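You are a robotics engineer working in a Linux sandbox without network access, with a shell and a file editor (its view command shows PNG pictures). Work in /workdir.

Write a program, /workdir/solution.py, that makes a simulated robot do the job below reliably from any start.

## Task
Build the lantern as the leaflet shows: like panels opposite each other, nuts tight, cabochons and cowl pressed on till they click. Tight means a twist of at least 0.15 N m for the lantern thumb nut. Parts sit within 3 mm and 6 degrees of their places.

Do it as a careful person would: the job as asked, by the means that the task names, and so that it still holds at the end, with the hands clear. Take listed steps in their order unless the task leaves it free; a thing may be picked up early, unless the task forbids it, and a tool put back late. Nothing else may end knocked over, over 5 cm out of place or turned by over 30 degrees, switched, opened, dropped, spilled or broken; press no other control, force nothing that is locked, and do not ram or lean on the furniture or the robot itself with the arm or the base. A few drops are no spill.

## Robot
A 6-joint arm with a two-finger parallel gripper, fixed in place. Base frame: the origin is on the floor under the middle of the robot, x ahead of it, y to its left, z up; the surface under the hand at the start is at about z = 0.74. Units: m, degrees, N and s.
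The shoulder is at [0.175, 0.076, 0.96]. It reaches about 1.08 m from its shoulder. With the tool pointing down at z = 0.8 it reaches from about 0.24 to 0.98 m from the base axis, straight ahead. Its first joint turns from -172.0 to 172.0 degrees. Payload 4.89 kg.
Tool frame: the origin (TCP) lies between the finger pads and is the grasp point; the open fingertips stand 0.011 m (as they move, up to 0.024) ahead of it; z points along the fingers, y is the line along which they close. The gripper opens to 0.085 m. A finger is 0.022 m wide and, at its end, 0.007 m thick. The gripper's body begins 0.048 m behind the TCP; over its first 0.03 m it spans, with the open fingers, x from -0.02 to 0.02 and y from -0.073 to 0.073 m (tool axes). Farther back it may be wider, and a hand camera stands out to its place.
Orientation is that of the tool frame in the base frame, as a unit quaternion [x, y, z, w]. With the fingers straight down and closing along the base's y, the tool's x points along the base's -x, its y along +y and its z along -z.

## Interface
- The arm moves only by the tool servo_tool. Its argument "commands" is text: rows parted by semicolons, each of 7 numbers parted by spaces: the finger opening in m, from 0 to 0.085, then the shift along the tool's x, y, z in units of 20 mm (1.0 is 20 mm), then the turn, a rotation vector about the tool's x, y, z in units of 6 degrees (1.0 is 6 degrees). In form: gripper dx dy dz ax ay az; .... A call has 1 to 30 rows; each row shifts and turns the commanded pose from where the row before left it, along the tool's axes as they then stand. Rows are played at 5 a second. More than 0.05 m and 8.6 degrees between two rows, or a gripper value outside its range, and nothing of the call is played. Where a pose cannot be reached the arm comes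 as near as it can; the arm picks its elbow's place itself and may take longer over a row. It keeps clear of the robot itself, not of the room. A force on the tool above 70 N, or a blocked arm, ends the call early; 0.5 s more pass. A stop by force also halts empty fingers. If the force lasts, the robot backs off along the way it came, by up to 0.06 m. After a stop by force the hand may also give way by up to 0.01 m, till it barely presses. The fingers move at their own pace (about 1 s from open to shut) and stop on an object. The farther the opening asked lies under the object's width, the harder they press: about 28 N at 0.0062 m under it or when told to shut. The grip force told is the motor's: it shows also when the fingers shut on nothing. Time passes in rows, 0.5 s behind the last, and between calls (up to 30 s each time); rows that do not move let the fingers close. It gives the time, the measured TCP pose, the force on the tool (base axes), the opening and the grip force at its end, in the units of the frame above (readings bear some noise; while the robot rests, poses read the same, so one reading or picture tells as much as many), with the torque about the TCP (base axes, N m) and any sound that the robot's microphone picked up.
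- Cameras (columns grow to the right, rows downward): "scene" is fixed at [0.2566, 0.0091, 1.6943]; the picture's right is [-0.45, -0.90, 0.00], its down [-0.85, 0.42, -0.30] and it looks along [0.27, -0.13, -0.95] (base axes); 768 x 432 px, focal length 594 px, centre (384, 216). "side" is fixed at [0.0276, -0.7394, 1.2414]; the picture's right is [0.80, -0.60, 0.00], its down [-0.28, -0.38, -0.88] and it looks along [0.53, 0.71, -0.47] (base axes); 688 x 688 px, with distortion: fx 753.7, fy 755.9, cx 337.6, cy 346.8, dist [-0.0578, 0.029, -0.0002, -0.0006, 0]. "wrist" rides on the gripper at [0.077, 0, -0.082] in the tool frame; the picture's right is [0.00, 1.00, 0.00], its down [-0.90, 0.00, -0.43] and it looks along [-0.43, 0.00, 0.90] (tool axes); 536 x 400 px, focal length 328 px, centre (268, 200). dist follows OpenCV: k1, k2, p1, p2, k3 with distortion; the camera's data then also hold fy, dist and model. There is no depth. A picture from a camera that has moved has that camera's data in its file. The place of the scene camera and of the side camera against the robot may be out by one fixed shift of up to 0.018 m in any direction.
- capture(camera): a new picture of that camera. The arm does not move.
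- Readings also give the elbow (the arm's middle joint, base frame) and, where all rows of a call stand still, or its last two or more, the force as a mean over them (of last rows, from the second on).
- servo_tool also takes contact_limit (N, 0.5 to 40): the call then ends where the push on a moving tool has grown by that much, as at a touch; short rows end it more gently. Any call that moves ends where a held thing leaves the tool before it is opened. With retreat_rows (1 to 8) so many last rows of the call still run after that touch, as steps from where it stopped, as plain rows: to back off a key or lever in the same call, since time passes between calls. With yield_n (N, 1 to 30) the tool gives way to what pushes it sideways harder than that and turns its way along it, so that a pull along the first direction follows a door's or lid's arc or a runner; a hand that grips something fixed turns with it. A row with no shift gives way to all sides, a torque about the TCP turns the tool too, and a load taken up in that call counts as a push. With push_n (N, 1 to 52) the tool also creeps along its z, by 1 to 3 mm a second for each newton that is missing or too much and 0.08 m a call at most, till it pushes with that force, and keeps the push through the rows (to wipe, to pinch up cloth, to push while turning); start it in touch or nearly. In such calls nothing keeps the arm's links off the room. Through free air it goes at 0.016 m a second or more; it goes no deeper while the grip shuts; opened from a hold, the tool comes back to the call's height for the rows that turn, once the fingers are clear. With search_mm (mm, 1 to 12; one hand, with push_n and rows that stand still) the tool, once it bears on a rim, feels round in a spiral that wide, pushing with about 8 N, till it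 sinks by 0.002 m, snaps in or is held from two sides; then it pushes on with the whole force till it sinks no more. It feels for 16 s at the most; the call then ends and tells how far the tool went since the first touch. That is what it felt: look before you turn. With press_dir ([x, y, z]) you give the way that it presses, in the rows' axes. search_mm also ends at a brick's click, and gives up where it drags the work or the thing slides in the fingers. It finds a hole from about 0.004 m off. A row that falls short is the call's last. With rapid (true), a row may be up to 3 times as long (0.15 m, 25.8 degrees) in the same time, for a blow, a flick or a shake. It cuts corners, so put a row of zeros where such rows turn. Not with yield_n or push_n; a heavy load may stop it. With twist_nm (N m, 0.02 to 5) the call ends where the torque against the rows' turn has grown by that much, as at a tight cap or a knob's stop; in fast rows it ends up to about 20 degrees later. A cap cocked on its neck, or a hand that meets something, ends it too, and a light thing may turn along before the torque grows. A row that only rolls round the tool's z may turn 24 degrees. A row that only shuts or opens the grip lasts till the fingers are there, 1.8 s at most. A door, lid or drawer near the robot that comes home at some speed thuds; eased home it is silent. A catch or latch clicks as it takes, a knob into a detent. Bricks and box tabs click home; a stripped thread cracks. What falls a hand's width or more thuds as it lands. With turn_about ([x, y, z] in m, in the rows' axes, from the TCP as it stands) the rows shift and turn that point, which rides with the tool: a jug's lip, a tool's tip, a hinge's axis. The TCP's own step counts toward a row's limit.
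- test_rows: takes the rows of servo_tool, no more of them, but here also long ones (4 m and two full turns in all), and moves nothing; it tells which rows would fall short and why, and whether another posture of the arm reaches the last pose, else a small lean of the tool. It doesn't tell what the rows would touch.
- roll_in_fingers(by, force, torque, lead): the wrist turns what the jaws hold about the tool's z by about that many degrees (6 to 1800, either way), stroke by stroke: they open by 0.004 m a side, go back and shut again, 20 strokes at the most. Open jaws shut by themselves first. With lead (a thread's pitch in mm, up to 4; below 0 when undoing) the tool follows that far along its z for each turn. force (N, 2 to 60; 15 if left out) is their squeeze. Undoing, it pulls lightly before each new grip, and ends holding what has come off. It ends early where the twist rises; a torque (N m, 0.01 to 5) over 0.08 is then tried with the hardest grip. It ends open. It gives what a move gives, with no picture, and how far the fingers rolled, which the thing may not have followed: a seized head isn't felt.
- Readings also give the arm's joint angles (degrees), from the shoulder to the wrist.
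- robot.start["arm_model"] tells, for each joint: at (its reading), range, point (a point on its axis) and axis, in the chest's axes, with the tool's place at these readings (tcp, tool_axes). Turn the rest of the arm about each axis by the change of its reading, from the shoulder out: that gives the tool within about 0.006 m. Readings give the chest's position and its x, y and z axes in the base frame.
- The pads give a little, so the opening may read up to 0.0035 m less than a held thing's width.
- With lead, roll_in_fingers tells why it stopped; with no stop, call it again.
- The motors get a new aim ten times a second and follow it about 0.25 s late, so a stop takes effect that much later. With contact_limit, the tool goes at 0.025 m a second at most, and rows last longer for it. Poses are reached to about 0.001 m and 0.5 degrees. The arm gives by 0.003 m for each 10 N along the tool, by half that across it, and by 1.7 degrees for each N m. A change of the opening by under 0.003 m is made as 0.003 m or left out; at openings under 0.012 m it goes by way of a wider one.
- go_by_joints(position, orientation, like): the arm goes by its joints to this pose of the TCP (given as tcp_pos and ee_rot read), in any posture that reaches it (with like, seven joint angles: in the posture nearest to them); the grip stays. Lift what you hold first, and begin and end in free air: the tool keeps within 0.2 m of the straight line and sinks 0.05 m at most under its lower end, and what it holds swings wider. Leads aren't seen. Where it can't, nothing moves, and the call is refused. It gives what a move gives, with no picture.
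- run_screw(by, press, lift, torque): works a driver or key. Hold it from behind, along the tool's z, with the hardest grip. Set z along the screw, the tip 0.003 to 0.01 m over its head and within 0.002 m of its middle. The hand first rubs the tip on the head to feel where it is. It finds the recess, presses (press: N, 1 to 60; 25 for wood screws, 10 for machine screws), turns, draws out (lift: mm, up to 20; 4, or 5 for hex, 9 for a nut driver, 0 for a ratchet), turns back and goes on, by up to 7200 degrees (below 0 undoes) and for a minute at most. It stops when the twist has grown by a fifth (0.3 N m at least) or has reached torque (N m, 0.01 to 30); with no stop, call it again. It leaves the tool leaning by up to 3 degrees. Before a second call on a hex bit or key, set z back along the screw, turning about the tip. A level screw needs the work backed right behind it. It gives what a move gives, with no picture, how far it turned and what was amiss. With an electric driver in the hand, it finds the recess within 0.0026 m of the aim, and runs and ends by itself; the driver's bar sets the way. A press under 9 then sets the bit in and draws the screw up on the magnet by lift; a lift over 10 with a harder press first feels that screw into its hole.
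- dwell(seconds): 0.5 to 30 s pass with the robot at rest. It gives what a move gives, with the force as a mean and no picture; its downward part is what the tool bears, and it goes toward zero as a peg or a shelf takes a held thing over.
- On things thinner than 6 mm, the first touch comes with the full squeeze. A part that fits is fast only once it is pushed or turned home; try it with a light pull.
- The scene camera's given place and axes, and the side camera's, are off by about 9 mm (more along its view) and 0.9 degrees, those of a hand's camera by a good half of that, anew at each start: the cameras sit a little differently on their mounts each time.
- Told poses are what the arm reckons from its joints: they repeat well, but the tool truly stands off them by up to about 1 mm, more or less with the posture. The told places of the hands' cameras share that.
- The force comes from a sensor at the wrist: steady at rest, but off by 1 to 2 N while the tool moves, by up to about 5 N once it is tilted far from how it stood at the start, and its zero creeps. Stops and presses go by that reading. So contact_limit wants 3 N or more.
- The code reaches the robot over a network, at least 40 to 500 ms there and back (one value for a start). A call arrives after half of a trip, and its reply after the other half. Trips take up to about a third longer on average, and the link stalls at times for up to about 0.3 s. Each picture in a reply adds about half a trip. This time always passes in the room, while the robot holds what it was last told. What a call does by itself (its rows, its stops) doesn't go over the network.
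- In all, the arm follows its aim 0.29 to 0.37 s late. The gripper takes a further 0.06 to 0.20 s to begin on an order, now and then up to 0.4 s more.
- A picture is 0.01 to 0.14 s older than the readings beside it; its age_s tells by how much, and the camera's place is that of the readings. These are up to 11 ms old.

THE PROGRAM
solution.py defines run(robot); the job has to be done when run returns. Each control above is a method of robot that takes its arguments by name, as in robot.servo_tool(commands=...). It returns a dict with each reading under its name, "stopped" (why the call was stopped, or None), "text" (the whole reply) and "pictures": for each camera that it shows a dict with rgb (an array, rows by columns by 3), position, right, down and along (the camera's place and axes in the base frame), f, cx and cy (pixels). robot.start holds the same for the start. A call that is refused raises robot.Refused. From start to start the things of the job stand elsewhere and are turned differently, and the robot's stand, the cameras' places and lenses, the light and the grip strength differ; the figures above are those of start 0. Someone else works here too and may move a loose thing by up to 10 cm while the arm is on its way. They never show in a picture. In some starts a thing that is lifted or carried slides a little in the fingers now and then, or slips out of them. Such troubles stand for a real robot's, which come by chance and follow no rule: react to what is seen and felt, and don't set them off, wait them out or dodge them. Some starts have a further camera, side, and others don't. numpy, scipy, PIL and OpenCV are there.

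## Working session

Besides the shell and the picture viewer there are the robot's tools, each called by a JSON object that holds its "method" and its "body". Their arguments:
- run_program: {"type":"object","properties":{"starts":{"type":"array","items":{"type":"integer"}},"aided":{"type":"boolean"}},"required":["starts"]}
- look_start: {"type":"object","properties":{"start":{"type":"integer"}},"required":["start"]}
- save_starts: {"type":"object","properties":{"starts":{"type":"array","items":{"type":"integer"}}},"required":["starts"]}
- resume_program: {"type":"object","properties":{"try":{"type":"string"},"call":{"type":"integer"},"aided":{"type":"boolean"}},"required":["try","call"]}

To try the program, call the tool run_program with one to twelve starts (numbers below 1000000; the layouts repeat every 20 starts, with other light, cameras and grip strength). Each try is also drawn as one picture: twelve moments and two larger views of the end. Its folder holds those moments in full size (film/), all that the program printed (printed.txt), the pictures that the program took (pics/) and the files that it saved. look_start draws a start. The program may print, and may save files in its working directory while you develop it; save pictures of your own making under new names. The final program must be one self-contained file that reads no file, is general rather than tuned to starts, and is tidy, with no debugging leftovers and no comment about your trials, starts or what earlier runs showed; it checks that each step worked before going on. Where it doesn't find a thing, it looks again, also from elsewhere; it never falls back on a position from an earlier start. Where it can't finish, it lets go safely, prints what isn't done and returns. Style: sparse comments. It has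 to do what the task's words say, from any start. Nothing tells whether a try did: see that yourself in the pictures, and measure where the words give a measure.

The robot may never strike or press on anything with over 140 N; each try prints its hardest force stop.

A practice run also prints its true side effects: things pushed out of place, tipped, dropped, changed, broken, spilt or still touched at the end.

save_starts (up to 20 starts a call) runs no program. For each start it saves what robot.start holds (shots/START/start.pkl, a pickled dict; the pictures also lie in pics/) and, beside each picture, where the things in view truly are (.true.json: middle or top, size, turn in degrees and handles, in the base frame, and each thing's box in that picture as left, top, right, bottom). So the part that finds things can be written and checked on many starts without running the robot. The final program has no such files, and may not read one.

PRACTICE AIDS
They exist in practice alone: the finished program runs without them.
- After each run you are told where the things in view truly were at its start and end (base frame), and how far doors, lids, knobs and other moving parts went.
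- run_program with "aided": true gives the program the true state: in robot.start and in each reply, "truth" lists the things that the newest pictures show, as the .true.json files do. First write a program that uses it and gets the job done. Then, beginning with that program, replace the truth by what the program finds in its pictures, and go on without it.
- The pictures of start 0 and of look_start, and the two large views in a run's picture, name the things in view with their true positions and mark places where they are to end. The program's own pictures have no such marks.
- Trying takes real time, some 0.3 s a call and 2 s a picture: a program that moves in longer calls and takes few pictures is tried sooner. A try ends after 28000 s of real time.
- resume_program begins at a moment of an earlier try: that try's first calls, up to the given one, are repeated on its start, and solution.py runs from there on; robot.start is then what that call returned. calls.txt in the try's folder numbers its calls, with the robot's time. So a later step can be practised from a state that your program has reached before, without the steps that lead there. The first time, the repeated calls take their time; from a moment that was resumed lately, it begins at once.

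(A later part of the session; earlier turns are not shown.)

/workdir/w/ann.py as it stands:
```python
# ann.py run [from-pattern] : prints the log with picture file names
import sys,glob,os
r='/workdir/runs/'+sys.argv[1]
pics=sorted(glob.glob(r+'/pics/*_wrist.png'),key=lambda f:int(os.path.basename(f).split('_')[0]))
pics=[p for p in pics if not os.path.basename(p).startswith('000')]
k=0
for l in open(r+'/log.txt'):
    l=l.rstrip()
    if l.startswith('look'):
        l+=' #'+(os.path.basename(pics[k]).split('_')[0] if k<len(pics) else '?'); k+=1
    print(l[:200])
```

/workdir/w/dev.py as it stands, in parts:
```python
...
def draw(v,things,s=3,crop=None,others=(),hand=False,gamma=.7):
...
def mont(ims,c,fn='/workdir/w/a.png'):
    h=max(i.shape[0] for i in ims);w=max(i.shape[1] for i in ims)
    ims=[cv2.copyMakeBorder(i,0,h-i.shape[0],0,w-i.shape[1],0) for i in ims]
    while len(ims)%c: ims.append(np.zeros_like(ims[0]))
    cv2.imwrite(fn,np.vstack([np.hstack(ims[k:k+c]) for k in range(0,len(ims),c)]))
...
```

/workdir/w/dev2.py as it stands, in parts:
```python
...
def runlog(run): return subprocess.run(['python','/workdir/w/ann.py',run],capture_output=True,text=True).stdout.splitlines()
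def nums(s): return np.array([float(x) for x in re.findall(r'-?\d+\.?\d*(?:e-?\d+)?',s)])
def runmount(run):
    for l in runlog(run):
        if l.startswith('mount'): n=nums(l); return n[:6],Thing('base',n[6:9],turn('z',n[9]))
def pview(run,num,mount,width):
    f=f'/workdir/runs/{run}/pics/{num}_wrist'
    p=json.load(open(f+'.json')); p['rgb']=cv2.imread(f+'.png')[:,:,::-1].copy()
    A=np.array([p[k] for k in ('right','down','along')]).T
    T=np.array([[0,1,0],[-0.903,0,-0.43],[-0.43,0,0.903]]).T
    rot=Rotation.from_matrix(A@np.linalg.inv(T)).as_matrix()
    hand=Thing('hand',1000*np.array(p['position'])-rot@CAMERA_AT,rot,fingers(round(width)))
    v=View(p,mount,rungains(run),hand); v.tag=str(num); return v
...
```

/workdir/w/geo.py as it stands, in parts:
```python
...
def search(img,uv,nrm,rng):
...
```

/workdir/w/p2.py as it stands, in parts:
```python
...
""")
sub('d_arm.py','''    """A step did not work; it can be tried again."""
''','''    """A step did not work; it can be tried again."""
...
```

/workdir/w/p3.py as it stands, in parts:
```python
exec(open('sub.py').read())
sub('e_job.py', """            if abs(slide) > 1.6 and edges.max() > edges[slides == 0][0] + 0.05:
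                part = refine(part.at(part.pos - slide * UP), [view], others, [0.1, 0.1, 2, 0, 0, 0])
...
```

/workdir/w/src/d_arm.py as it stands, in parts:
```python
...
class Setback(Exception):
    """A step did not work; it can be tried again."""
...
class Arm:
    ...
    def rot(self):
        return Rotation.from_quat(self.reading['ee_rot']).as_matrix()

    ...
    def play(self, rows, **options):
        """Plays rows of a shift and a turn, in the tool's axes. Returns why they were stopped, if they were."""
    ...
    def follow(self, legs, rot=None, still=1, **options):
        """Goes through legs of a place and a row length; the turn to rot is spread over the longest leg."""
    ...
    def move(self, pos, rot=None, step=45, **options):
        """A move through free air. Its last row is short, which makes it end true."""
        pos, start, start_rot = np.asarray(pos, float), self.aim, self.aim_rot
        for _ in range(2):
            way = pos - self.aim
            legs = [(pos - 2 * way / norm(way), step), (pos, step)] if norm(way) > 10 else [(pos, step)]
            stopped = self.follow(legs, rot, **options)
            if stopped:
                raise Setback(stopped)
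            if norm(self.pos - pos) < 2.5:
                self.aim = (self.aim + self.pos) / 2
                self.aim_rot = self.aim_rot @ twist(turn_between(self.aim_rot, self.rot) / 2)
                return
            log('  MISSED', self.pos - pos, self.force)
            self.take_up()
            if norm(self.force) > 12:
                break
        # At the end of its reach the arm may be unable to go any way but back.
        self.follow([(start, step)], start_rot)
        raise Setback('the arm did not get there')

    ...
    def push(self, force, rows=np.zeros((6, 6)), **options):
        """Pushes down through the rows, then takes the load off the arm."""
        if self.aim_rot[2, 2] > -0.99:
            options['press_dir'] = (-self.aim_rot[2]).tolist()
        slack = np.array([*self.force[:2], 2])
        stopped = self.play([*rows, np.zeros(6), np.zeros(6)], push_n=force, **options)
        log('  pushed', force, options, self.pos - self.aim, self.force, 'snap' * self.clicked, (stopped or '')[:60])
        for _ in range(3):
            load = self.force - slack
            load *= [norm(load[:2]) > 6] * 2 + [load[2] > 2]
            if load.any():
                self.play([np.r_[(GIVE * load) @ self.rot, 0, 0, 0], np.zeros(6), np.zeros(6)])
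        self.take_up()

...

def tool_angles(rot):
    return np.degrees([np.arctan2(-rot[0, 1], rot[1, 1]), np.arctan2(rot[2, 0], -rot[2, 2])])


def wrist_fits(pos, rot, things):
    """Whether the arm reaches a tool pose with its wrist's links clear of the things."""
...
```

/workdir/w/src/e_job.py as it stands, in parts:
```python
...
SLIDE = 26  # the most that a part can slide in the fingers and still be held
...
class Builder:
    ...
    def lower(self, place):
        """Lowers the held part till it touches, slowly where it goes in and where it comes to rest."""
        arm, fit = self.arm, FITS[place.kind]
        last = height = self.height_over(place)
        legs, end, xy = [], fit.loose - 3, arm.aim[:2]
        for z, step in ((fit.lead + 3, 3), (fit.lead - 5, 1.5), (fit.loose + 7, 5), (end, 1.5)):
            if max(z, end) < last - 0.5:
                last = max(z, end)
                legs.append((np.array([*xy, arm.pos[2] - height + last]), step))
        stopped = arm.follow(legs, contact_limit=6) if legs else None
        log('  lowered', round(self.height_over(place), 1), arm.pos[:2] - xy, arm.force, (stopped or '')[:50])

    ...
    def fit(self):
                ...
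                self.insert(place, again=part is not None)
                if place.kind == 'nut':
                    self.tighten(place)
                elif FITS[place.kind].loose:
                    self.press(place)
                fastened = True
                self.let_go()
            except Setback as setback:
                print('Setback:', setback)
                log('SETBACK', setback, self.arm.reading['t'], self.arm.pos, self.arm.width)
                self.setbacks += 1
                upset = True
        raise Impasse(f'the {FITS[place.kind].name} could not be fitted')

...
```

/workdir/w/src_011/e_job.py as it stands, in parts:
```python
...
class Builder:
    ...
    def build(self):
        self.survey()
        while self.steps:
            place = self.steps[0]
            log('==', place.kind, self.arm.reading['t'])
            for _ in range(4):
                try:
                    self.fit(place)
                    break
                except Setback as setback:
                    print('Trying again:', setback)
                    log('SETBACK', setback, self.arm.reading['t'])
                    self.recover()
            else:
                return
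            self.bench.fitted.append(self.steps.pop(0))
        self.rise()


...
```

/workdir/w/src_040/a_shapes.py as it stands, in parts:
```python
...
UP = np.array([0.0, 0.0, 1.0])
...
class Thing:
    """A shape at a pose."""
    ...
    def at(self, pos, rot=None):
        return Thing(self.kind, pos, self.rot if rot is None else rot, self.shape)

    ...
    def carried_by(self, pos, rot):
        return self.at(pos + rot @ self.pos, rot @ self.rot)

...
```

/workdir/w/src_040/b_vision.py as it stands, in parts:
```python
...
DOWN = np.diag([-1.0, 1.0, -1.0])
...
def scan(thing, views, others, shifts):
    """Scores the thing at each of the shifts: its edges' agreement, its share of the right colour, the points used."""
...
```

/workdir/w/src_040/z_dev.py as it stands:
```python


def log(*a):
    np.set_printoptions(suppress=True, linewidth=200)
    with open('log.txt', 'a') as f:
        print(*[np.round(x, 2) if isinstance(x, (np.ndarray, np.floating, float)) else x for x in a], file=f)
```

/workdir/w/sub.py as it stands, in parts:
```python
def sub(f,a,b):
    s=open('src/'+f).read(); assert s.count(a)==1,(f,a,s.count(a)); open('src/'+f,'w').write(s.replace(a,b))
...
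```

```bash
cd /workdir/runs/056_start70; grep -n 'SLID\|SETBACK' log.txt | head; awk '/^look/{n++} /SLID/{print n; exit}' log.txt; ls pics | sed -n '1,4p'; ls pics | wc -l; sed -n '/^ *8[0-9]\b/p' calls.txt | cut -c1-160 | head -20; cat ../../w/mm.py
```

```text
95:  SLID [ 0.01  0.   -2.83]
97:SETBACK stopped in row 2: the force on the tool changed by as much as was asked; the commanded pose now lies on the row's line, as far along as the tool got 193.5 [ 524.1 -169.2  954.4] 16.0
101:SETBACK stopped in row 3: the force on the tool changed by as much as was asked; the commanded pose now lies on the row's line, as far along as the tool got 199.6 [ 524.3 -168.1  954.5] 16.0
144:SETBACK stopped in row 4: the held thing left the tool; the commanded pose is now the measured one 317.2 [623.2   7.7 969.1] 0.0
169:SETBACK stopped in row 5: the held thing left the tool; the commanded pose is now the measured one 383.2 [512.9  15.2 942.5] 0.0
27
000_scene.json
000_scene.png
000_side.json
000_side.png
244
80 171.4 s capture
81 174.1 s servo_tool
82 174.2 s capture
83 177.5 s servo_tool
84 179.5 s servo_tool
85 179.6 s capture
86 181.0 s servo_tool
87 183.7 s servo_tool
88 185.2 s servo_tool
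89 186.9 s servo_tool
import sys,cv2,numpy as np
# mm.py out scale cols files...   (file may be name:x0,y0,x1,y1)
out,s,c=sys.argv[1],float(sys.argv[2]),int(sys.argv[3])
ims=[]
for f in sys.argv[4:]:
    n,_,b=f.partition(':'); im=cv2.imread(n)
    if b: x0,y0,x1,y1=map(int,b.split(',')); im=im[y0:y1,x0:x1]
    ims.append(cv2.resize(im,None,fx=s,fy=s,interpolation=cv2.INTER_CUBIC if s>=1 else cv2.INTER_AREA))
h=max(i.shape[0] for i in ims);w=max(i.shape[1] for i in ims)
ims=[cv2.copyMakeBorder(i,0,h-i.shape[0],0,w-i.shape[1],0) for i in ims]
while len(ims)%c: ims.append(np.zeros_like(ims[0]))
cv2.imwrite(out,np.vstack([np.hstack(ims[k:k+c]) for k in range(0,len(ims),c)]))
```

```bash
cd /workdir/runs/056_start70; ls pics | grep wrist.png | sed -n '22,30p'; F=$(ls pics | grep wrist.png | sed -n '24p;28p;29p' | sed 's#^#pics/#'); python ../../w/mm.py ../../w/m0.png 1 3 $F
```

```text
078_wrist.png
080_wrist.png
089_wrist.png
098_wrist.png
101_wrist.png
104_wrist.png
113_wrist.png
118_wrist.png
132_wrist.png
```

View /workdir/w/m0.png

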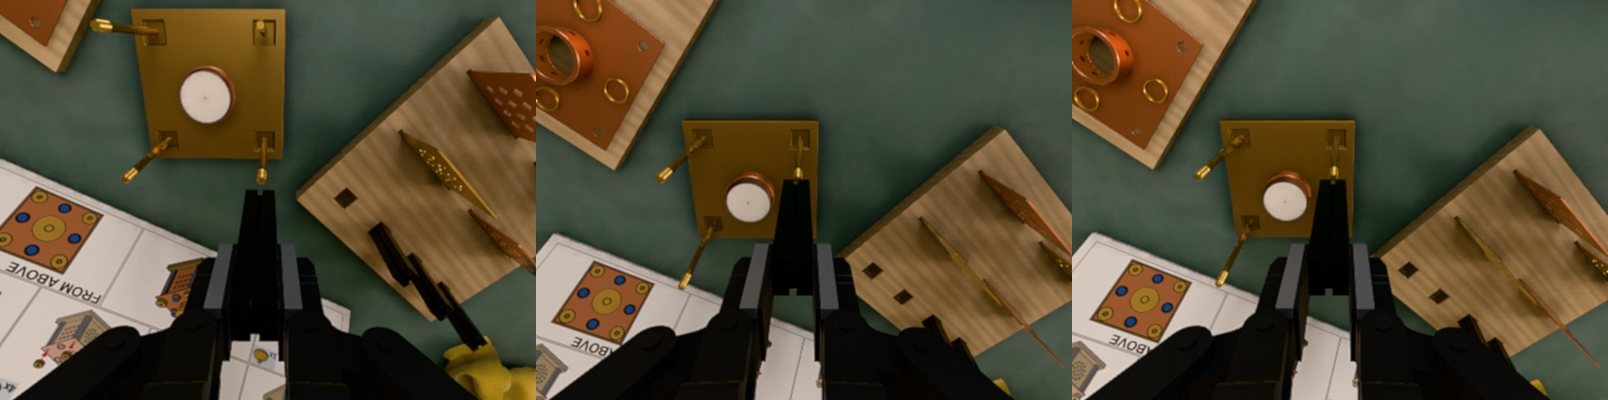

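```bash
cd /workdir/w; cat xlib.py | head -60; cat ../runs/056_start70/pics/098_wrist.json; head -30 t41.py
```

```text
import time, pickle
import numpy as np, cv2
from scipy.spatial.transform import Rotation as Rot
np.set_printoptions(precision=4,suppress=True,linewidth=200)
CAM=np.array([0.077,0,-0.082])
def down(yaw): return Rot.from_euler('z',yaw,degrees=True)*Rot.from_quat([0,1,0,0])
class X:
    def __init__(s,robot):
        s.robot=robot; s.r=robot.start; s.g=robot.start['width'] if robot.start['grasp_force']<5 else max(0,robot.start['width']-0.008); s.g=min(s.g,.085); s.log=[]; s.cp=s.p; s.cR=s.R
    @property
    def p(s): return np.array(s.r['tcp_pos'])
    @property
    def R(s): return Rot.from_quat(s.r['ee_rot'])
    def show(s,tag=''):
        r=s.r
        print(tag,'t',r['t'],np.round((s.R*down(0).inv()).as_euler('zyx',degrees=True),2),'F',r['ft_force'],r['ft_torque'],'w',r['width'],r['grasp_force'],(r['stopped'] or '')[:90],[l for l in r['text'].split('\n') if l.split(':')[0] not in ('mean force','t','tcp_pos','ee_rot','ft_force','ft_torque','width','grasp_force','joint angles','elbow','chest position','chest axes',"joints allow a turn about the tool's z of") and l!=r['stopped']] or '')
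    def move(s,p,R=None,step=0.04,still=0,quiet=False,**kw):
        p=np.array(p,float); p0=s.cp; R0=s.cR; R=R0 if R is None else R
        rv=(R0.inv()*R).as_rotvec(degrees=True)
        n=max(1,int(np.ceil(max(np.linalg.norm(p-p0)/step,np.linalg.norm(rv)/8))))
        rows=[]
        for i in range(n):
            Ri=R0*Rot.from_rotvec(rv*i/n,degrees=True)
            d=Ri.inv().apply((p-p0)/n)/0.02
            rows.append(' '.join(f'{x:.5f}' for x in [s.g,*d,*(rv/n/6)]))
        rows+=[f'{s.g} 0 0 0 0 0 0']*still
        for k in range(0,len(rows),30):
            s.r=s.robot.servo_tool(commands=';'.join(rows[k:k+30]),**kw)
            if s.r['stopped']: break
        s.cp=p; s.cR=R
        if s.r['stopped']: d=(p-p0)/np.linalg.norm(p-p0+1e-9); s.cp=p0+d*((s.p-p0)@d)
        if 'push_n' in kw: s.cp=s.p
        elif not s.r['stopped'] and 'contact_limit' not in kw: s.cp=s.cp+0.3*(s.p-s.cp)
        if not quiet: s.show(f'mv {p} err {np.round((s.p-p)*1000,1)}')
    def grip(s,g,n=2):
        s.g=g; s.r=s.robot.servo_tool(commands=';'.join([f'{g} 0 0 0 0 0 0']*n)); s.show('grip')
    def travel(s,p,R,z=0.93):
        p=np.array(p,float)
        if s.p[2]<z-0.005: s.move([*s.cp[:2],z],quiet=True)
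        s.move([*p[:2],max(z,p[2])],R,quiet=p[2]<z,still=2)
        if p[2]<z: s.move(p,R,still=2)
    def cap(s,tag,cam='wrist'):
        c=s.robot.capture(camera=cam); pic=c['pictures'][cam]
        s.log.append(dict(tag=tag,pic=pic,p=s.p,q=s.r['ee_rot'],w=s.r['width'],truth=c.get('truth')))
        s.truth=c.get('truth'); return c
    def look(s,tag,pt,dist,yaw,tilt,roll=0):
        R=down(yaw)*Rot.from_euler('yx',[tilt,roll],degrees=True)
        cam=np.array(pt)-dist*R.apply([-0.43,0,0.903])
        s.travel(cam-R.apply(CAM),R); return s.cap(tag)
    def save(s): pickle.dump(s.log,open('log.pkl','wb'))

def tip(w): return 0.011+np.sqrt(0.0575**2-(0.037-(0.085-w)/2)**2)-0.044
def pick(x,name,xy,ztip,w,yaw=0,extra=0.012):
    print('==',name)
    x.g=w+extra; z=ztip+tip(w)
    x.travel([*xy,z+0.03],down(yaw)); x.move([*xy,z],contact_limit=8); x.cap(name+'_pre')
    x.grip(max(0,w-0.008)); x.cap(name+'_grip')
    x.move([*xy,z+0.02],step=0.005); x.move([*xy,0.97]); x.cap(name+'_up'); x.cap(name+'_side','side')
    return z
def release(x,name,w,extra=0.008):
{"position": [0.4987, -0.1309, 0.9951], "right": [-0.6214, 0.7835, -0.0014], "down": [0.7065, 0.5609, 0.4315], "along": [0.339, 0.2672, -0.9021], "f": 327.8, "cx": 268.0, "cy": 200.0, "age_s": 0.079}exec(open('/workdir/w/t36.py').read().split("if __name__=='__main__':\n  mount")[0])
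CASES=[('039_start2',(301,304,306)),('039_start10',(178,180,182)),('039_start2',(308,310,312))]
run,ns=sys.argv[1],tuple(map(int,sys.argv[2:]))
mount,b,steps=state_at(run,ns[0]); vs=views_of(run,mount,ns); t0=time.time(); n=len(b.loose)
print(run,ns,[t.kind for t in b.loose if t.kind=='panel'],len(b.fitted)); b.take_stock('panel',vs,1); print('   time',round(time.time()-t0),flush=True)
for p in b.loose[n:]: print(p.middle.round(1),p.rot.round(2).tolist())
mont([draw(v,b.loose[n:],s=1) for v in vs],3,f'/workdir/w/m{ns[0]%2}.png')
```

```bash
cd /workdir/w; head -40 t36.py; cat dev4.py | head -50
```

```text
exec(open('/workdir/w/dev4.py').read().split("if __name__")[0])
class FakeArm:
    aim=np.array([500,0,1000.]); aim_rot=DOWN; opening=0; reading=dict(t=0)
    def can_lower(self,*a): return True
    def __getattr__(self,n): return lambda *a,**k: print('   arm',n,*[x.round(1) for x in a if isinstance(x,np.ndarray) and x.ndim==1]) if n in('creep',) else None
def builder(b,steps):
    B=Builder.__new__(Builder); B.arm=FakeArm(); B.bench=b; B.steps=steps; B.held=None; B.snags=[]; B.setbacks=0; B.last_seen=np.zeros(3); B.astray=False
    B.travel=lambda *a:None; B.view_of=None
    return B
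if __name__=='__main__':
  mount,b=surveyed('033_start7'); B=builder(b,leaflet_steps())
  for t in b.loose: print(t.kind,t.pos.round(),len(B.grasps(t)),end='; ')
  print()
  for run,ns,front in [('033_start0',(578,580,582),None),('033_start0',(293,295,297),(244,0)),('033_start4',(307,309,311),(244,0)),('033_start6',(434,436,438),None),('033_start5',(205,207,209),(330,0)),('033_start5',(268,270,272),(330,0))]:
    mount,b,steps=state_at(run,ns[0]); vs=views_of(run,mount,ns); b.front=b.front or front; b.elbow_room=depth_in((b.elbow_room>0)|((FIELD[...,0]>b.front[0])&(FIELD[...,0]<420)&~footprint(b.others(),0))); B=builder(b,steps)
    n=len(b.loose); b.take_stock('panel',vs,1); p=b.loose[-1]; t0=time.time()
    print(run,p.middle.round(),p.upright,len(B.grasps(p)))
    try: B.retrieve(p)
    except Exception as e: print('EXC',repr(e))
    print('   time',round(time.time()-t0),flush=True)
exec(open('/workdir/w/dev2.py').read())
import io,contextlib
os.makedirs('/workdir/w/cache',exist_ok=True)
def surveyed(run):
    mount,base=runmount(run); b=Bench(); b.base=base; b.table=base.pos[2]-14
    fn=f'/workdir/w/cache/{run}.pkl'
    if not os.path.exists(fn):
        vs=[pview(run,n,mount,w) for n,w in looks(run)[:12]]
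        b.scenery=find_leaflet(vs,b.table); b.map_table(vs); steps=leaflet_steps()
        with contextlib.redirect_stdout(io.StringIO()):
            for kind in ('roof', 'post', 'panel', 'cowl', 'cup', 'light', 'nut', 'cabochon'):
                b.take_stock(kind,vs,sum(s.kind==kind for s in steps))
        P=lambda ts:[(t.kind,t.pos,t.rot,t.shape.colour,t.shape.corners,t.metal) for t in ts]
        pickle.dump(dict(loose=P(b.loose),trays=P(b.trays),scenery=P(b.scenery),room=b.elbow_room),open(fn,'wb'))
    s=pickle.load(open(fn,'rb'))
    b.loose=[]
    for k,p,r,c,co,m in s['loose']: t=Thing(k,p,r); t.metal=m; b.loose.append(t)
    b.trays=[Thing(k,p,r,Shape(c,[Solid(co)])) for k,p,r,c,co,m in s['trays']]
    b.scenery=[Thing(k,p,r,Shape(c,[Solid(co)])) for k,p,r,c,co,m in s['scenery']]
    b.elbow_room=s['room']
    return mount,b
def state_at(run,num):
    """bench (without fallen things) at picture num, and the remaining steps"""
    mount,b=surveyed(run); steps=leaflet_steps(); last=None; k=-1; metal=None
    for l in runlog(run):
        if l.startswith('=='):
            if k>=0:
                i=next((i for i,s in enumerate(steps) if s.kind==steps[0].kind and s.metal==metal),0); b.fitted.append(steps.pop(i))
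            k+=1
        if l.startswith('  confirm'):
            kind=l.split()[1]; p=nums(l)[:3]
            c=[t for t in b.loose if t.kind==kind and norm(t.pos-p)<20]
            last=c[0] if c else None
        if l.startswith('  held') and last in b.loose: b.loose.remove(last); metal=last.metal
        if l.startswith('  lantern') and nums(l)[-1]>.36: n=nums(l); b.base=Thing('base',n[:3],turn('z',n[3]))
        if l.startswith('  front'): n=nums(l.replace('float64','')); b.front=tuple(n[:2])
        if l.startswith('look') and int(l.split('#')[1])>=num: break
    return mount,b,steps
def views_of(run,mount,numbers):
    w=dict(looks(run)); return [pview(run,n,mount,w[str(n)]) for n in numbers]
if __name__=='__main__' and len(sys.argv)>1 and sys.argv[1]=='cache':
    for r in sys.argv[2:]: surveyed(r); print(r,'done',flush=True)
```

```bash
cd /workdir/w; cat dev2.py; cat dev.py | head -40
```

```text
import json,os,re,subprocess
exec(open('/workdir/w/dev.py').read())
for f in sorted(glob.glob('/workdir/w/src/[d-e]_*.py')): exec(compile(open(f).read(),f,'exec'))
def log(*a): print(*[np.round(x, 2) if isinstance(x, (np.ndarray, np.floating, float)) else x for x in a])
def runlog(run): return subprocess.run(['python','/workdir/w/ann.py',run],capture_output=True,text=True).stdout.splitlines()
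def nums(s): return np.array([float(x) for x in re.findall(r'-?\d+\.?\d*(?:e-?\d+)?',s)])
def runmount(run):
    for l in runlog(run):
        if l.startswith('mount'): n=nums(l); return n[:6],Thing('base',n[6:9],turn('z',n[9]))
def pview(run,num,mount,width):
    f=f'/workdir/runs/{run}/pics/{num}_wrist'
    p=json.load(open(f+'.json')); p['rgb']=cv2.imread(f+'.png')[:,:,::-1].copy()
    A=np.array([p[k] for k in ('right','down','along')]).T
    T=np.array([[0,1,0],[-0.903,0,-0.43],[-0.43,0,0.903]]).T
    rot=Rotation.from_matrix(A@np.linalg.inv(T)).as_matrix()
    hand=Thing('hand',1000*np.array(p['position'])-rot@CAMERA_AT,rot,fingers(round(width)))
    v=View(p,mount,rungains(run),hand); v.tag=str(num); return v
def looks(run):
    return [(l.split('#')[1],float(l.split()[1])) for l in runlog(run) if l.startswith('look')]

@functools.cache
def rungains(run):
    class V: pass
    vs=[]
    for f in sorted(glob.glob(f'/workdir/runs/{run}/pics/*_wrist.png'),key=lambda f:int(os.path.basename(f).split('_')[0]))[1:8]:
        v=V(); v.rgb=cv2.imread(f)[:,:,::-1].astype('f4'); vs.append(v)
    return white_balance(vs)
import pickle,glob,time,sys,functools
import numpy as np
np.set_printoptions(precision=2,suppress=True,linewidth=200)
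for f in sorted(glob.glob('/workdir/w/src/[a-c]_*.py')): exec(compile(open(f).read(),f,'exec'))
def load(r): return {e['tag']:e for e in pickle.load(open(f'/workdir/runs/{r}/log.pkl','rb'))}
RUNS=[r.split('/')[-1] for r in sorted(glob.glob('/workdir/runs/00[89]_*'))]
def mkview(e,mount):
    w=e['w']*1000; hand=Thing('hand',1000*np.array(e['p']),Rotation.from_quat(e['q']).as_matrix(),fingers(round(w)))
    v=View(e['pic'],mount,hand); v.rgb=e['pic']['rgb']; v.tag=e['tag']; v.truth=e.get('truth'); return v
def draw(v,things,s=3,crop=None,others=(),hand=False,gamma=.7):
    im=cv2.resize(v.rgb[:,:,::-1].astype('u1'),None,fx=s,fy=s,interpolation=cv2.INTER_CUBIC); im=(255*(im/255.)**gamma).astype('u1')
    for t in things:
        P,uv,n=v.edges_of(t,[o for o in others if o is not t])
        if not len(P): continue
        a=v.agreement(uv,n)
        for p,q in zip(uv,a): cv2.circle(im,tuple(((p+.5)*s-.5).round().astype(int)),1 if s>2 else 0,(0,255,0) if q>.3 else (0,0,255),-1)
    if hand:
        for p in v.project(v.hand.outline(v.camera()[0])[0]): cv2.circle(im,tuple(((p+.5)*s-.5).round().astype(int)),1,(255,255,0),-1)
    if crop is not None:
        if isinstance(crop,tuple) and len(crop)==2:
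            c=v.project(crop[0]).round().astype(int); h=crop[1]; im=cv2.copyMakeBorder(im,*[600*s]*4,0); c=c.clip(-300,800)+600; im=im[(c[1]-h)*s:(c[1]+h)*s,(c[0]-h)*s:(c[0]+h)*s]
        else: im=im[crop[1]*s:crop[3]*s,crop[0]*s:crop[2]*s]
    im=im.copy(); cv2.putText(im,v.tag,(3,12),0,.4,(0,255,255)); return im
def mont(ims,c,fn='/workdir/w/a.png'):
    h=max(i.shape[0] for i in ims);w=max(i.shape[1] for i in ims)
    ims=[cv2.copyMakeBorder(i,0,h-i.shape[0],0,w-i.shape[1],0) for i in ims]
    while len(ims)%c: ims.append(np.zeros_like(ims[0]))
    cv2.imwrite(fn,np.vstack([np.hstack(ims[k:k+c]) for k in range(0,len(ims),c)]))
def classim(v):
    im=np.full(v.rgb.shape,128,'u1')
    for k,c in dict(green=(0,90,0),wood=(120,170,210),black=(0,0,0),copper=(0,60,255),brass=(0,255,255),white=(255,255,255),blue=(255,0,0)).items(): im[v.colours[k]>0]=c
    return im
KIND={'lantern base':'base','candle cup':'cup','tea light':'light','grooved post':'post','lantern roof':'roof','lantern thumb nut':'nut','resin cabochon':'cabochon'}
def true_things(truth):
    out=[]
    for t in truth:
        k=KIND.get(t['name'],'panel'); z=1000*t['foot_top_z'][0]+(14 if k=='base' else 0)
        th=Thing(k,[*1000*np.array(t['centre'][:2]),z],turn('z',t['yaw'])); th.true=t; out.append(th)
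    return out
```

```bash
cd /workdir/w; cat > t42.py <<'EOF'
exec(open('/workdir/w/dev4.py').read().split("if __name__")[0])
def holds(run):
    mount,base=runmount(run); kind=None; held=None; last=None; L=runlog(run)
    for i,l in enumerate(L):
        if l.startswith('=='): kind=l.split()[1]
        if l.startswith('  held'): held=nums(l)[:3]; first=True
        if l.startswith('look'): last=(l.split('#')[1],float(l.split()[1]))
        if l.startswith('  hold ') and 'roof' not in l and first:
            first=False
            nxt=[x for x in L[i+1:i+6] if 'lowered' in x or 'SETBACK' in x]
            yield kind,held,last,l.strip(),(nxt[0].strip()[:14] if nxt else ''),mount
if __name__=='__main__':
  for run in sys.argv[2:]:
    for kind,held,(n,w),l,nxt,mount in holds(run):
        if kind not in sys.argv[1].split(','): continue
        v=pview(run,n,mount,w); part=Thing(kind,held,DOWN).carried_by(v.hand.pos,v.hand.rot)
        slides=np.arange(-3,SLIDE,1.)
        t0=time.time()
        e=np.array([scan(part.at(part.pos-s*UP),[v],[],np.zeros((1,3)))[0][0] for s in slides])
        old=nums(l)
        flag='  <<<<' if abs(slides[e.argmax()]-old[1])>1.6 else ''
        print(run,n,kind,l,'| new',e[3].round(2),slides[e.argmax()],e.max().round(2),'|',nxt,round(time.time()-t0,2),flag)
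EOF
export OMP_NUM_THREADS=1 OPENBLAS_NUM_THREADS=1
(python t42.py post $(cd ../runs; ls -d 056_*) > o0.txt 2>&1 &) ; python t42.py post $(cd ../runs; ls -d 052_* 037_*) > o1.txt 2>&1; sleep 3; cat o0.txt o1.txt | awk '$6>1.6 || $6<-1.6 || /<<</ || $11>1.6 || $11<-1.6'; cat o0.txt o1.txt | wc -l
```

```text
056_start70 113 post hold 0.42 3.0 0.57 | new 0.43 3.0 0.6 | SETBACK stoppe 0.1 
056_start71 154 post hold 0.57 0.0 0.57 | new 0.57 3.0 0.57 | lowered -0.4 [ 0.05   <<<<
056_start78 111 post hold 0.48 11.0 0.66 | new 0.48 12.0 0.67 | lowered -1.1 [ 0.04 
056_start81 136 post hold 0.52 1.5 0.6 | new 0.52 2.0 0.61 | lowered 1.7 [- 0.11 
056_start81 157 post hold 0.46 11.0 0.63 | new 0.44 11.0 0.66 | lowered -0.3 [ 0.05 
056_start82 155 post hold 0.51 1.5 0.62 | new 0.48 2.0 0.62 | lowered 1.0 [0 0.1 
037_start56 156 post hold 0.57 -1.0 0.59 | new 0.54 4.0 0.55 | lowered -0.2 [ 0.04   <<<<
037_start57 090 post hold 0.61 0.0 0.61 | new 0.56 3.0 0.58 | lowered 0.2 [0 0.05   <<<<
037_start59 113 post hold 0.55 13.0 0.64 | new 0.54 13.0 0.68 | lowered 2.7 [- 0.05 
037_start59 136 post hold 0.59 -0.5 0.6 | new 0.62 4.0 0.64 | lowered 0.1 [  0.05   <<<<
052_start65 135 post hold 0.47 13.5 0.63 | new 0.47 14.0 0.64 | lowered -0.3 [ 0.12 
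145
```

```bash
cd /workdir/w; cat > t43.py <<'EOF'
exec(open('/workdir/w/t42.py').read().split("if __name__=='__main__':\n  for run")[0])
ims=[]
for run,num,sl in (('056_start70','113',(3,20)),('056_start78','111',(11,)),('056_start70','089',(0,))):
    for kind,held,(n,w),l,nxt,mount in holds(run):
        if n==num:
            v=pview(run,n,mount,w); part=Thing(kind,held,DOWN).carried_by(v.hand.pos,v.hand.rot)
            print([ (s,round(scan(part.at(part.pos-s*UP),[v],[],np.zeros((1,3)))[0][0],2)) for s in range(0,34,2)])
            for s in sl: ims.append(draw(v,[part.at(part.pos-s*UP)],s=3,crop=(200,150,330,370),gamma=.5))
mont(ims,4,'/workdir/w/m0.png')
EOF
python t43.py | sed 's/np.float64//g'
```

```text
[(0, (0.43)), (2, (0.55)), (4, (0.52)), (6, (0.53)), (8, (0.51)), (10, (0.55)), (12, (0.57)), (14, (0.58)), (16, (0.57)), (18, (0.51)), (20, (0.53)), (22, (0.48)), (24, (0.46)), (26, (0.46)), (28, (0.44)), (30, (0.45)), (32, (0.46))]
[(0, (0.48)), (2, (0.51)), (4, (0.51)), (6, (0.54)), (8, (0.54)), (10, (0.59)), (12, (0.67)), (14, (0.62)), (16, (0.61)), (18, (0.56)), (20, (0.53)), (22, (0.51)), (24, (0.49)), (26, (0.48)), (28, (0.47)), (30, (0.47)), (32, (0.48))]
[(0, (0.61)), (2, (0.54)), (4, (0.5)), (6, (0.48)), (8, (0.48)), (10, (0.45)), (12, (0.43)), (14, (0.42)), (16, (0.43)), (18, (0.4)), (20, (0.4)), (22, (0.38)), (24, (0.38)), (26, (0.37)), (28, (0.37)), (30, (0.39)), (32, (0.4))]
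```

View /workdir/w/m0.png

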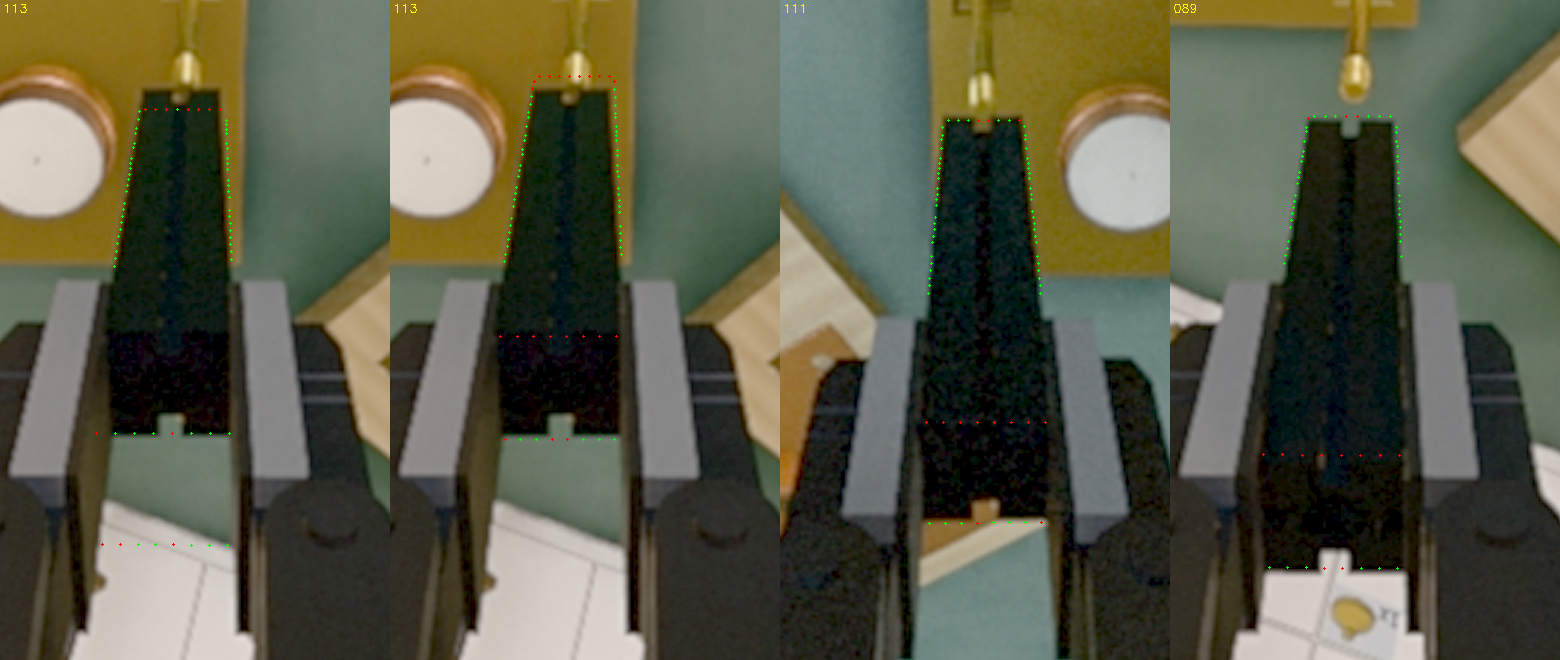

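```bash
cd /workdir/w; cp -r src src_056; cat > p4.py <<'EOF'
exec(open('sub.py').read())
sub('d_arm.py', """def tool_angles(rot):
    return np.degrees([np.arctan2(-rot[0, 1], rot[1, 1]), np.arctan2(rot[2, 0], -rot[2, 2])])


""", "")
open('src/z_dev.py','a').write("""

def tool_angles(rot):
    return np.degrees([np.arctan2(-rot[0, 1], rot[1, 1]), np.arctan2(rot[2, 0], -rot[2, 2])])
""")
sub('d_arm.py', "        stopped = self.play([*rows, np.zeros(6), np.zeros(6)], push_n=force, **options)", "        self.play([*rows, np.zeros(6), np.zeros(6)], push_n=force, **options)")
sub('d_arm.py', "'snap' * self.clicked, (stopped or '')[:60])", "'snap' * self.clicked, (self.reading['stopped'] or '')[:60])")
sub('e_job.py', """        stopped = arm.follow(legs, contact_limit=6) if legs else None
""", """        if legs:
            arm.follow(legs, contact_limit=6)
""")
sub('e_job.py', "arm.force, (stopped or '')[:50])", "arm.force, (arm.reading['stopped'] or '')[:50])")
sub('e_job.py', "print('Setback:', setback)", "print('Trying again:', setback)")
sub('d_arm.py', "                raise Setback(stopped)\n", "                raise Setback(stopped.split(';')[0])\n")
EOF
python p4.py
cat > final.py <<'EOF'
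import glob,re,ast
text=''
for f in sorted(glob.glob('/workdir/w/src/[a-e]_*.py')):
    text+=''.join(l for l in open(f) if not l.lstrip().startswith('log(')).rstrip('\n')+'\n\n\n'
text=text.rstrip('\n')+'\n'
assert not re.search(r'(?<![.\w])log\(',text)
ast.parse(text)
open('/workdir/solution.py','w').write(text)
print(len(text.splitlines()),'lines')
EOF
python final.py; cd /workdir; python -m pyflakes solution.py 2>&1 | head; python -m pycodestyle --max-line-length=130 solution.py 2>&1 | head; awk 'length>125{print FNR": "length": "$0}' solution.py; grep -n '#' solution.py
```

```text
1981 lines
python3.13: No module named pyflakes
python3.13: No module named pycodestyle
479: 127:             guess = best_of([base.at(base.pos, turn('z', a) @ base.rot) for a in (-1.5, 0, 1.5)], [view], [], grid(36, 1.5))[0]
891: 129:         path.append(path[-1] + unit * min(moves, key=lambda m: to_go[node(path[-1] + unit * m)] + norm(m) + 1e9 * (not m.any())))
1272: 127:             parts = [t for t in bench.loose if any((t.kind, t.metal) == (kind, s.metal) for s in self.steps if s.kind == kind)]
1443: 127:         return self.held is not None and max(0.5, self.held_width - 6, self.arm.opening) < self.arm.width < self.held_width + 4
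1656: 128:         """The points at which to press on the panel, best first, and its poses till it lies flat or, if it does, to an edge."""
1723: 126:         arm.push(6, [np.r_[(b - a) @ axes, turn_between(axes, new_axes)] for (a, axes), (b, new_axes) in zip(best, best[1:])])
47:# ---------------------------------------------------------------- shapes
222:# ---------------------------------------------------------------- the hand
270:# ---------------------------------------------------------------- pictures
381:# ---------------------------------------------------------------- fitting
494:# ---------------------------------------------------------------- finding things
500:BODY = 345  # how near to the base axis the hand can work
502:# Per kind: the height and the radius at which its colour shows best, and the tilts at which it can come to rest.
700:            # A panel can also stick askew in a slot.
738:        # Many things look like a post or a panel from one side.
797:        # The wider opening parts a panel from whatever of its colour it touches.
810:        # Over the base, a panel's colour tells nothing.
846:# ---------------------------------------------------------------- sliding a fallen panel
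897:# ---------------------------------------------------------------- the arm
899:GIVE = np.array([0.15, 0.15, 0.4])  # mm per N, across and along the tool
900:HEADROOM = 150  # the rise that takes a held part clear of everything
1009:        # At the end of its reach the arm may be unable to go any way but back.
1106:# ---------------------------------------------------------------- the job
1108:# width: between the pads; tips: the fingertips' height over the foot; waist: the height of the middle of the band
1109:# that the pads hold; seat: the foot's height over the base plate; lead: how far over its seat it begins to go in;
1110:# loose: how far over its seat it rests before it is fastened.
1120:# rise: how far the closing fingers raise a fallen panel; raised: its pose then.
1124:SNUG, TIGHT, ENOUGH = 0.22, 0.3, 0.18  # N m: to run a nut down, to pull it up, and the least to accept of a weak grip
1125:SLIDE = 26  # the most that a part can slide in the fingers and still be held
1151:    # ---- getting about
1210:    # ---- looking
1357:    # ---- taking
1365:            # The collar has twelve flats.
1414:        # A panel seen edge on tells little, so it is looked at from either side.
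1463:                # A nut that seems to have risen sits farther from the camera.
1483:    # ---- parts that lie badly
1500:                    # The cup can't stand on its peg, so it has to come upright in an upright hand.
1521:            # The fingers have to stay off the table, both in taking the part and in setting it down.
1533:        # A part that stays tipped is best taken again when it lies crosswise.
1557:        # A panel may not have followed the fingers all the way.
1573:        # After a setback another grasp is tried.
1589:    # ---- fallen panels
1668:        # A goal is the better, the more others lie beside it, and with bare table under the hand.
1706:        # Spread fingers turn the panel better, but need more of it and more room.
1786:    # ---- putting in
1818:            # The roof would hide the lantern from the camera.
1857:            # A part that has slid in the fingers arrives early, so it is judged once the hand is off it.
1891:    # ---- the whole
1905:            # The arm is in its own way or at the end of its reach, so it makes for an easier posture first.
```

```bash
cd /workdir; cat > w/lint.py <<'EOF'
import ast,re,collections
src=open('/workdir/solution.py').read(); tree=ast.parse(src)
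words=collections.Counter(re.findall(r'\w+',src))
for n in ast.walk(tree):
    if isinstance(n,(ast.FunctionDef,ast.ClassDef)) and words[n.name]<2 and not n.name.startswith('__'): print('unused def',n.name)
    if isinstance(n,(ast.Import,ast.ImportFrom)):
        for a in n.names:
            if words[a.asname or a.name]<2: print('unused import',a.name)
    if isinstance(n,ast.FunctionDef):
        st={x.id for x in ast.walk(n) if isinstance(x,ast.Name) and isinstance(x.ctx,ast.Store)}|{a.arg for a in n.args.args}
        ld={x.id for x in ast.walk(n) if isinstance(x,ast.Name) and isinstance(x.ctx,ast.Load)}
        if st-ld-{'_','self'}: print('unused local',n.name,st-ld-{'_','self'})
for n in tree.body:
    if isinstance(n,ast.Assign):
        for x in ast.walk(n):
            if isinstance(x,ast.Name) and isinstance(x.ctx,ast.Store) and words[x.id]<2: print('unused global',x.id)
ast_st={x.attr for x in ast.walk(tree) if isinstance(x,ast.Attribute) and isinstance(x.ctx,ast.Store)}
ast_ld={x.attr for x in ast.walk(tree) if isinstance(x,ast.Attribute) and isinstance(x.ctx,ast.Load)}
print('attrs never read',ast_st-ast_ld)
EOF
python w/lint.py
```

```text
attrs never read set()
```

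```bash
cd /workdir; awk 'length>120{print FNR": "length": "$0}' solution.py; sed -n 1654,1680p solution.py
```

```text
479: 127:             guess = best_of([base.at(base.pos, turn('z', a) @ base.rot) for a in (-1.5, 0, 1.5)], [view], [], grid(36, 1.5))[0]
486: 121:         return np.concatenate([(v.project(points, x[4:]) - uv).ravel() for v, uv in sightings] + [x[4:7] / 2, x[7:] * 4])
572: 122:     return [FIELD[c[:, 0, 1], c[:, 0, 0]].astype(np.float32) for c in sorted(contours, key=cv2.contourArea, reverse=True)]
644: 123:         bare |= shown & (sample(view.colours['wood'] | view.colours['green'], view.project(points), cv2.INTER_NEAREST) > 0)
667: 121:         return [self.base] + [part.carried_by(self.base.pos, self.base.rot) for part in self.fitted] if self.base else []
820: 123:         """Adds up to wanted things of that kind to the loose ones. Tipped ones get a closer look before they are taken."""
868: 122:     """The cheapest way over a lattice of poses from start to one of the goals, which are priced, and each step's cost."""
891: 129:         path.append(path[-1] + unit * min(moves, key=lambda m: to_go[node(path[-1] + unit * m)] + norm(m) + 1e9 * (not m.any())))
945: 121:         return ';'.join(' '.join(f'{x:.5f}' for x in (self.opening / 1000, *row[:3] / 20, *row[3:] / 6)) for row in rows)
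1055: 124:         """Turns a nut on with the hardest grip, up to the torque. Returns the highest twist that two steps in a row met."""
1272: 127:             parts = [t for t in bench.loose if any((t.kind, t.metal) == (kind, s.metal) for s in self.steps if s.kind == kind)]
1336: 123:         guesses = [part.at(part.pos, turn('z', a) @ part.rot) for a in (range(-24, 25, 6) if part.kind == 'post' else [0])]
1369: 123:         tips = max([part.pos[2] + fit.tips] + [t.top + 1.6 for t in self.bench.trays if t.distance(part.pos[None])[0] < 2])
1443: 127:         return self.held is not None and max(0.5, self.held_width - 6, self.arm.opening) < self.arm.width < self.held_width + 4
1556: 121:         seen, good = bench.identify(part.kind, part.middle[:2], views, bench.others(), 14 if part.kind == 'panel' else 6)
1604: 122:                     hands.append(Thing('hand', raised.pos + (FITS['panel'].tips + tip_reach(0)) * UP, tool(tool_yaw(rot)),
1606: 121:                 if (all(wrist_fits(hand.pos, hand.rot, obstacles) and clearance(hand, obstacles) > 0.5 for hand in hands)
1656: 128:         """The points at which to press on the panel, best first, and its poses till it lies flat or, if it does, to an edge."""
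1723: 126:         arm.push(6, [np.r_[(b - a) @ axes, turn_between(axes, new_axes)] for (a, axes), (b, new_axes) in zip(best, best[1:])])

    def plan_slide(self, panel, support):
        """The points at which to press on the panel, best first, and its poses till it lies flat or, if it does, to an edge."""
        bench, level = self.bench, support.pos[2]
        obstacles = self.obstacles(panel) + [bench.top()]
        ground, blocked = footprint([support], 0), footprint(obstacles, level + 2)
        if support.kind == 'table':
            blocked |= depth_in((bench.elbow_room == 0) & (depth_in(ground) > 8)) > 4
        footing = depth_in(ground & ~blocked & (norm(FIELD) > BODY - 15))
        scoops = {pose: scoop for pose in overhangs(support) if norm(pose[:2] - panel.middle[:2]) > 20
                  for scoop in islice(self.face_grasps(flat_panel(*pose, level), obstacles), 1)}
        if not scoops:
            self.snags.clear()
            raise Setback('there is no edge to slide the panel to')
        # A goal is the better, the more others lie beside it, and with bare table under the hand.
        goals = {pose: 15 * (7 - (norm(np.array([*scoops]) - pose) < 50).sum())
                 + 30 * (bench.elbow_room[cell_of((scoop.pos - 150 * scoop.rot[:, 2])[:2])] < 30)
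                 for pose, scoop in scoops.items()}
        along = panel.rot if abs(panel.rot[2, 0]) < abs(panel.rot[2, 2]) else panel.rot @ turn('y', 90)
        yaw = heading(along) + 90 * (along is panel.rot)
        path, costs = slide_path(np.array([*panel.middle[:2], yaw]), goals, blocked, footing)
        points = panel.world(PRESS_POINTS)
        merits = footing[cell_of(points[:, :2])].clip(0, 15) - 0.15 * points[:, 2] - 0.05 * norm(points - panel.middle)
        flat = abs(panel.rot[2, 1]) > 0.995 and abs(panel.middle[2] - level) < 5 and costs[0] < 50
        if flat and costs.max() > 200:
            raise Impasse('the panel lies hemmed in')
        return points[np.argsort(-merits)], path if flat else path[:np.argmax(costs < 5) + 4]
```

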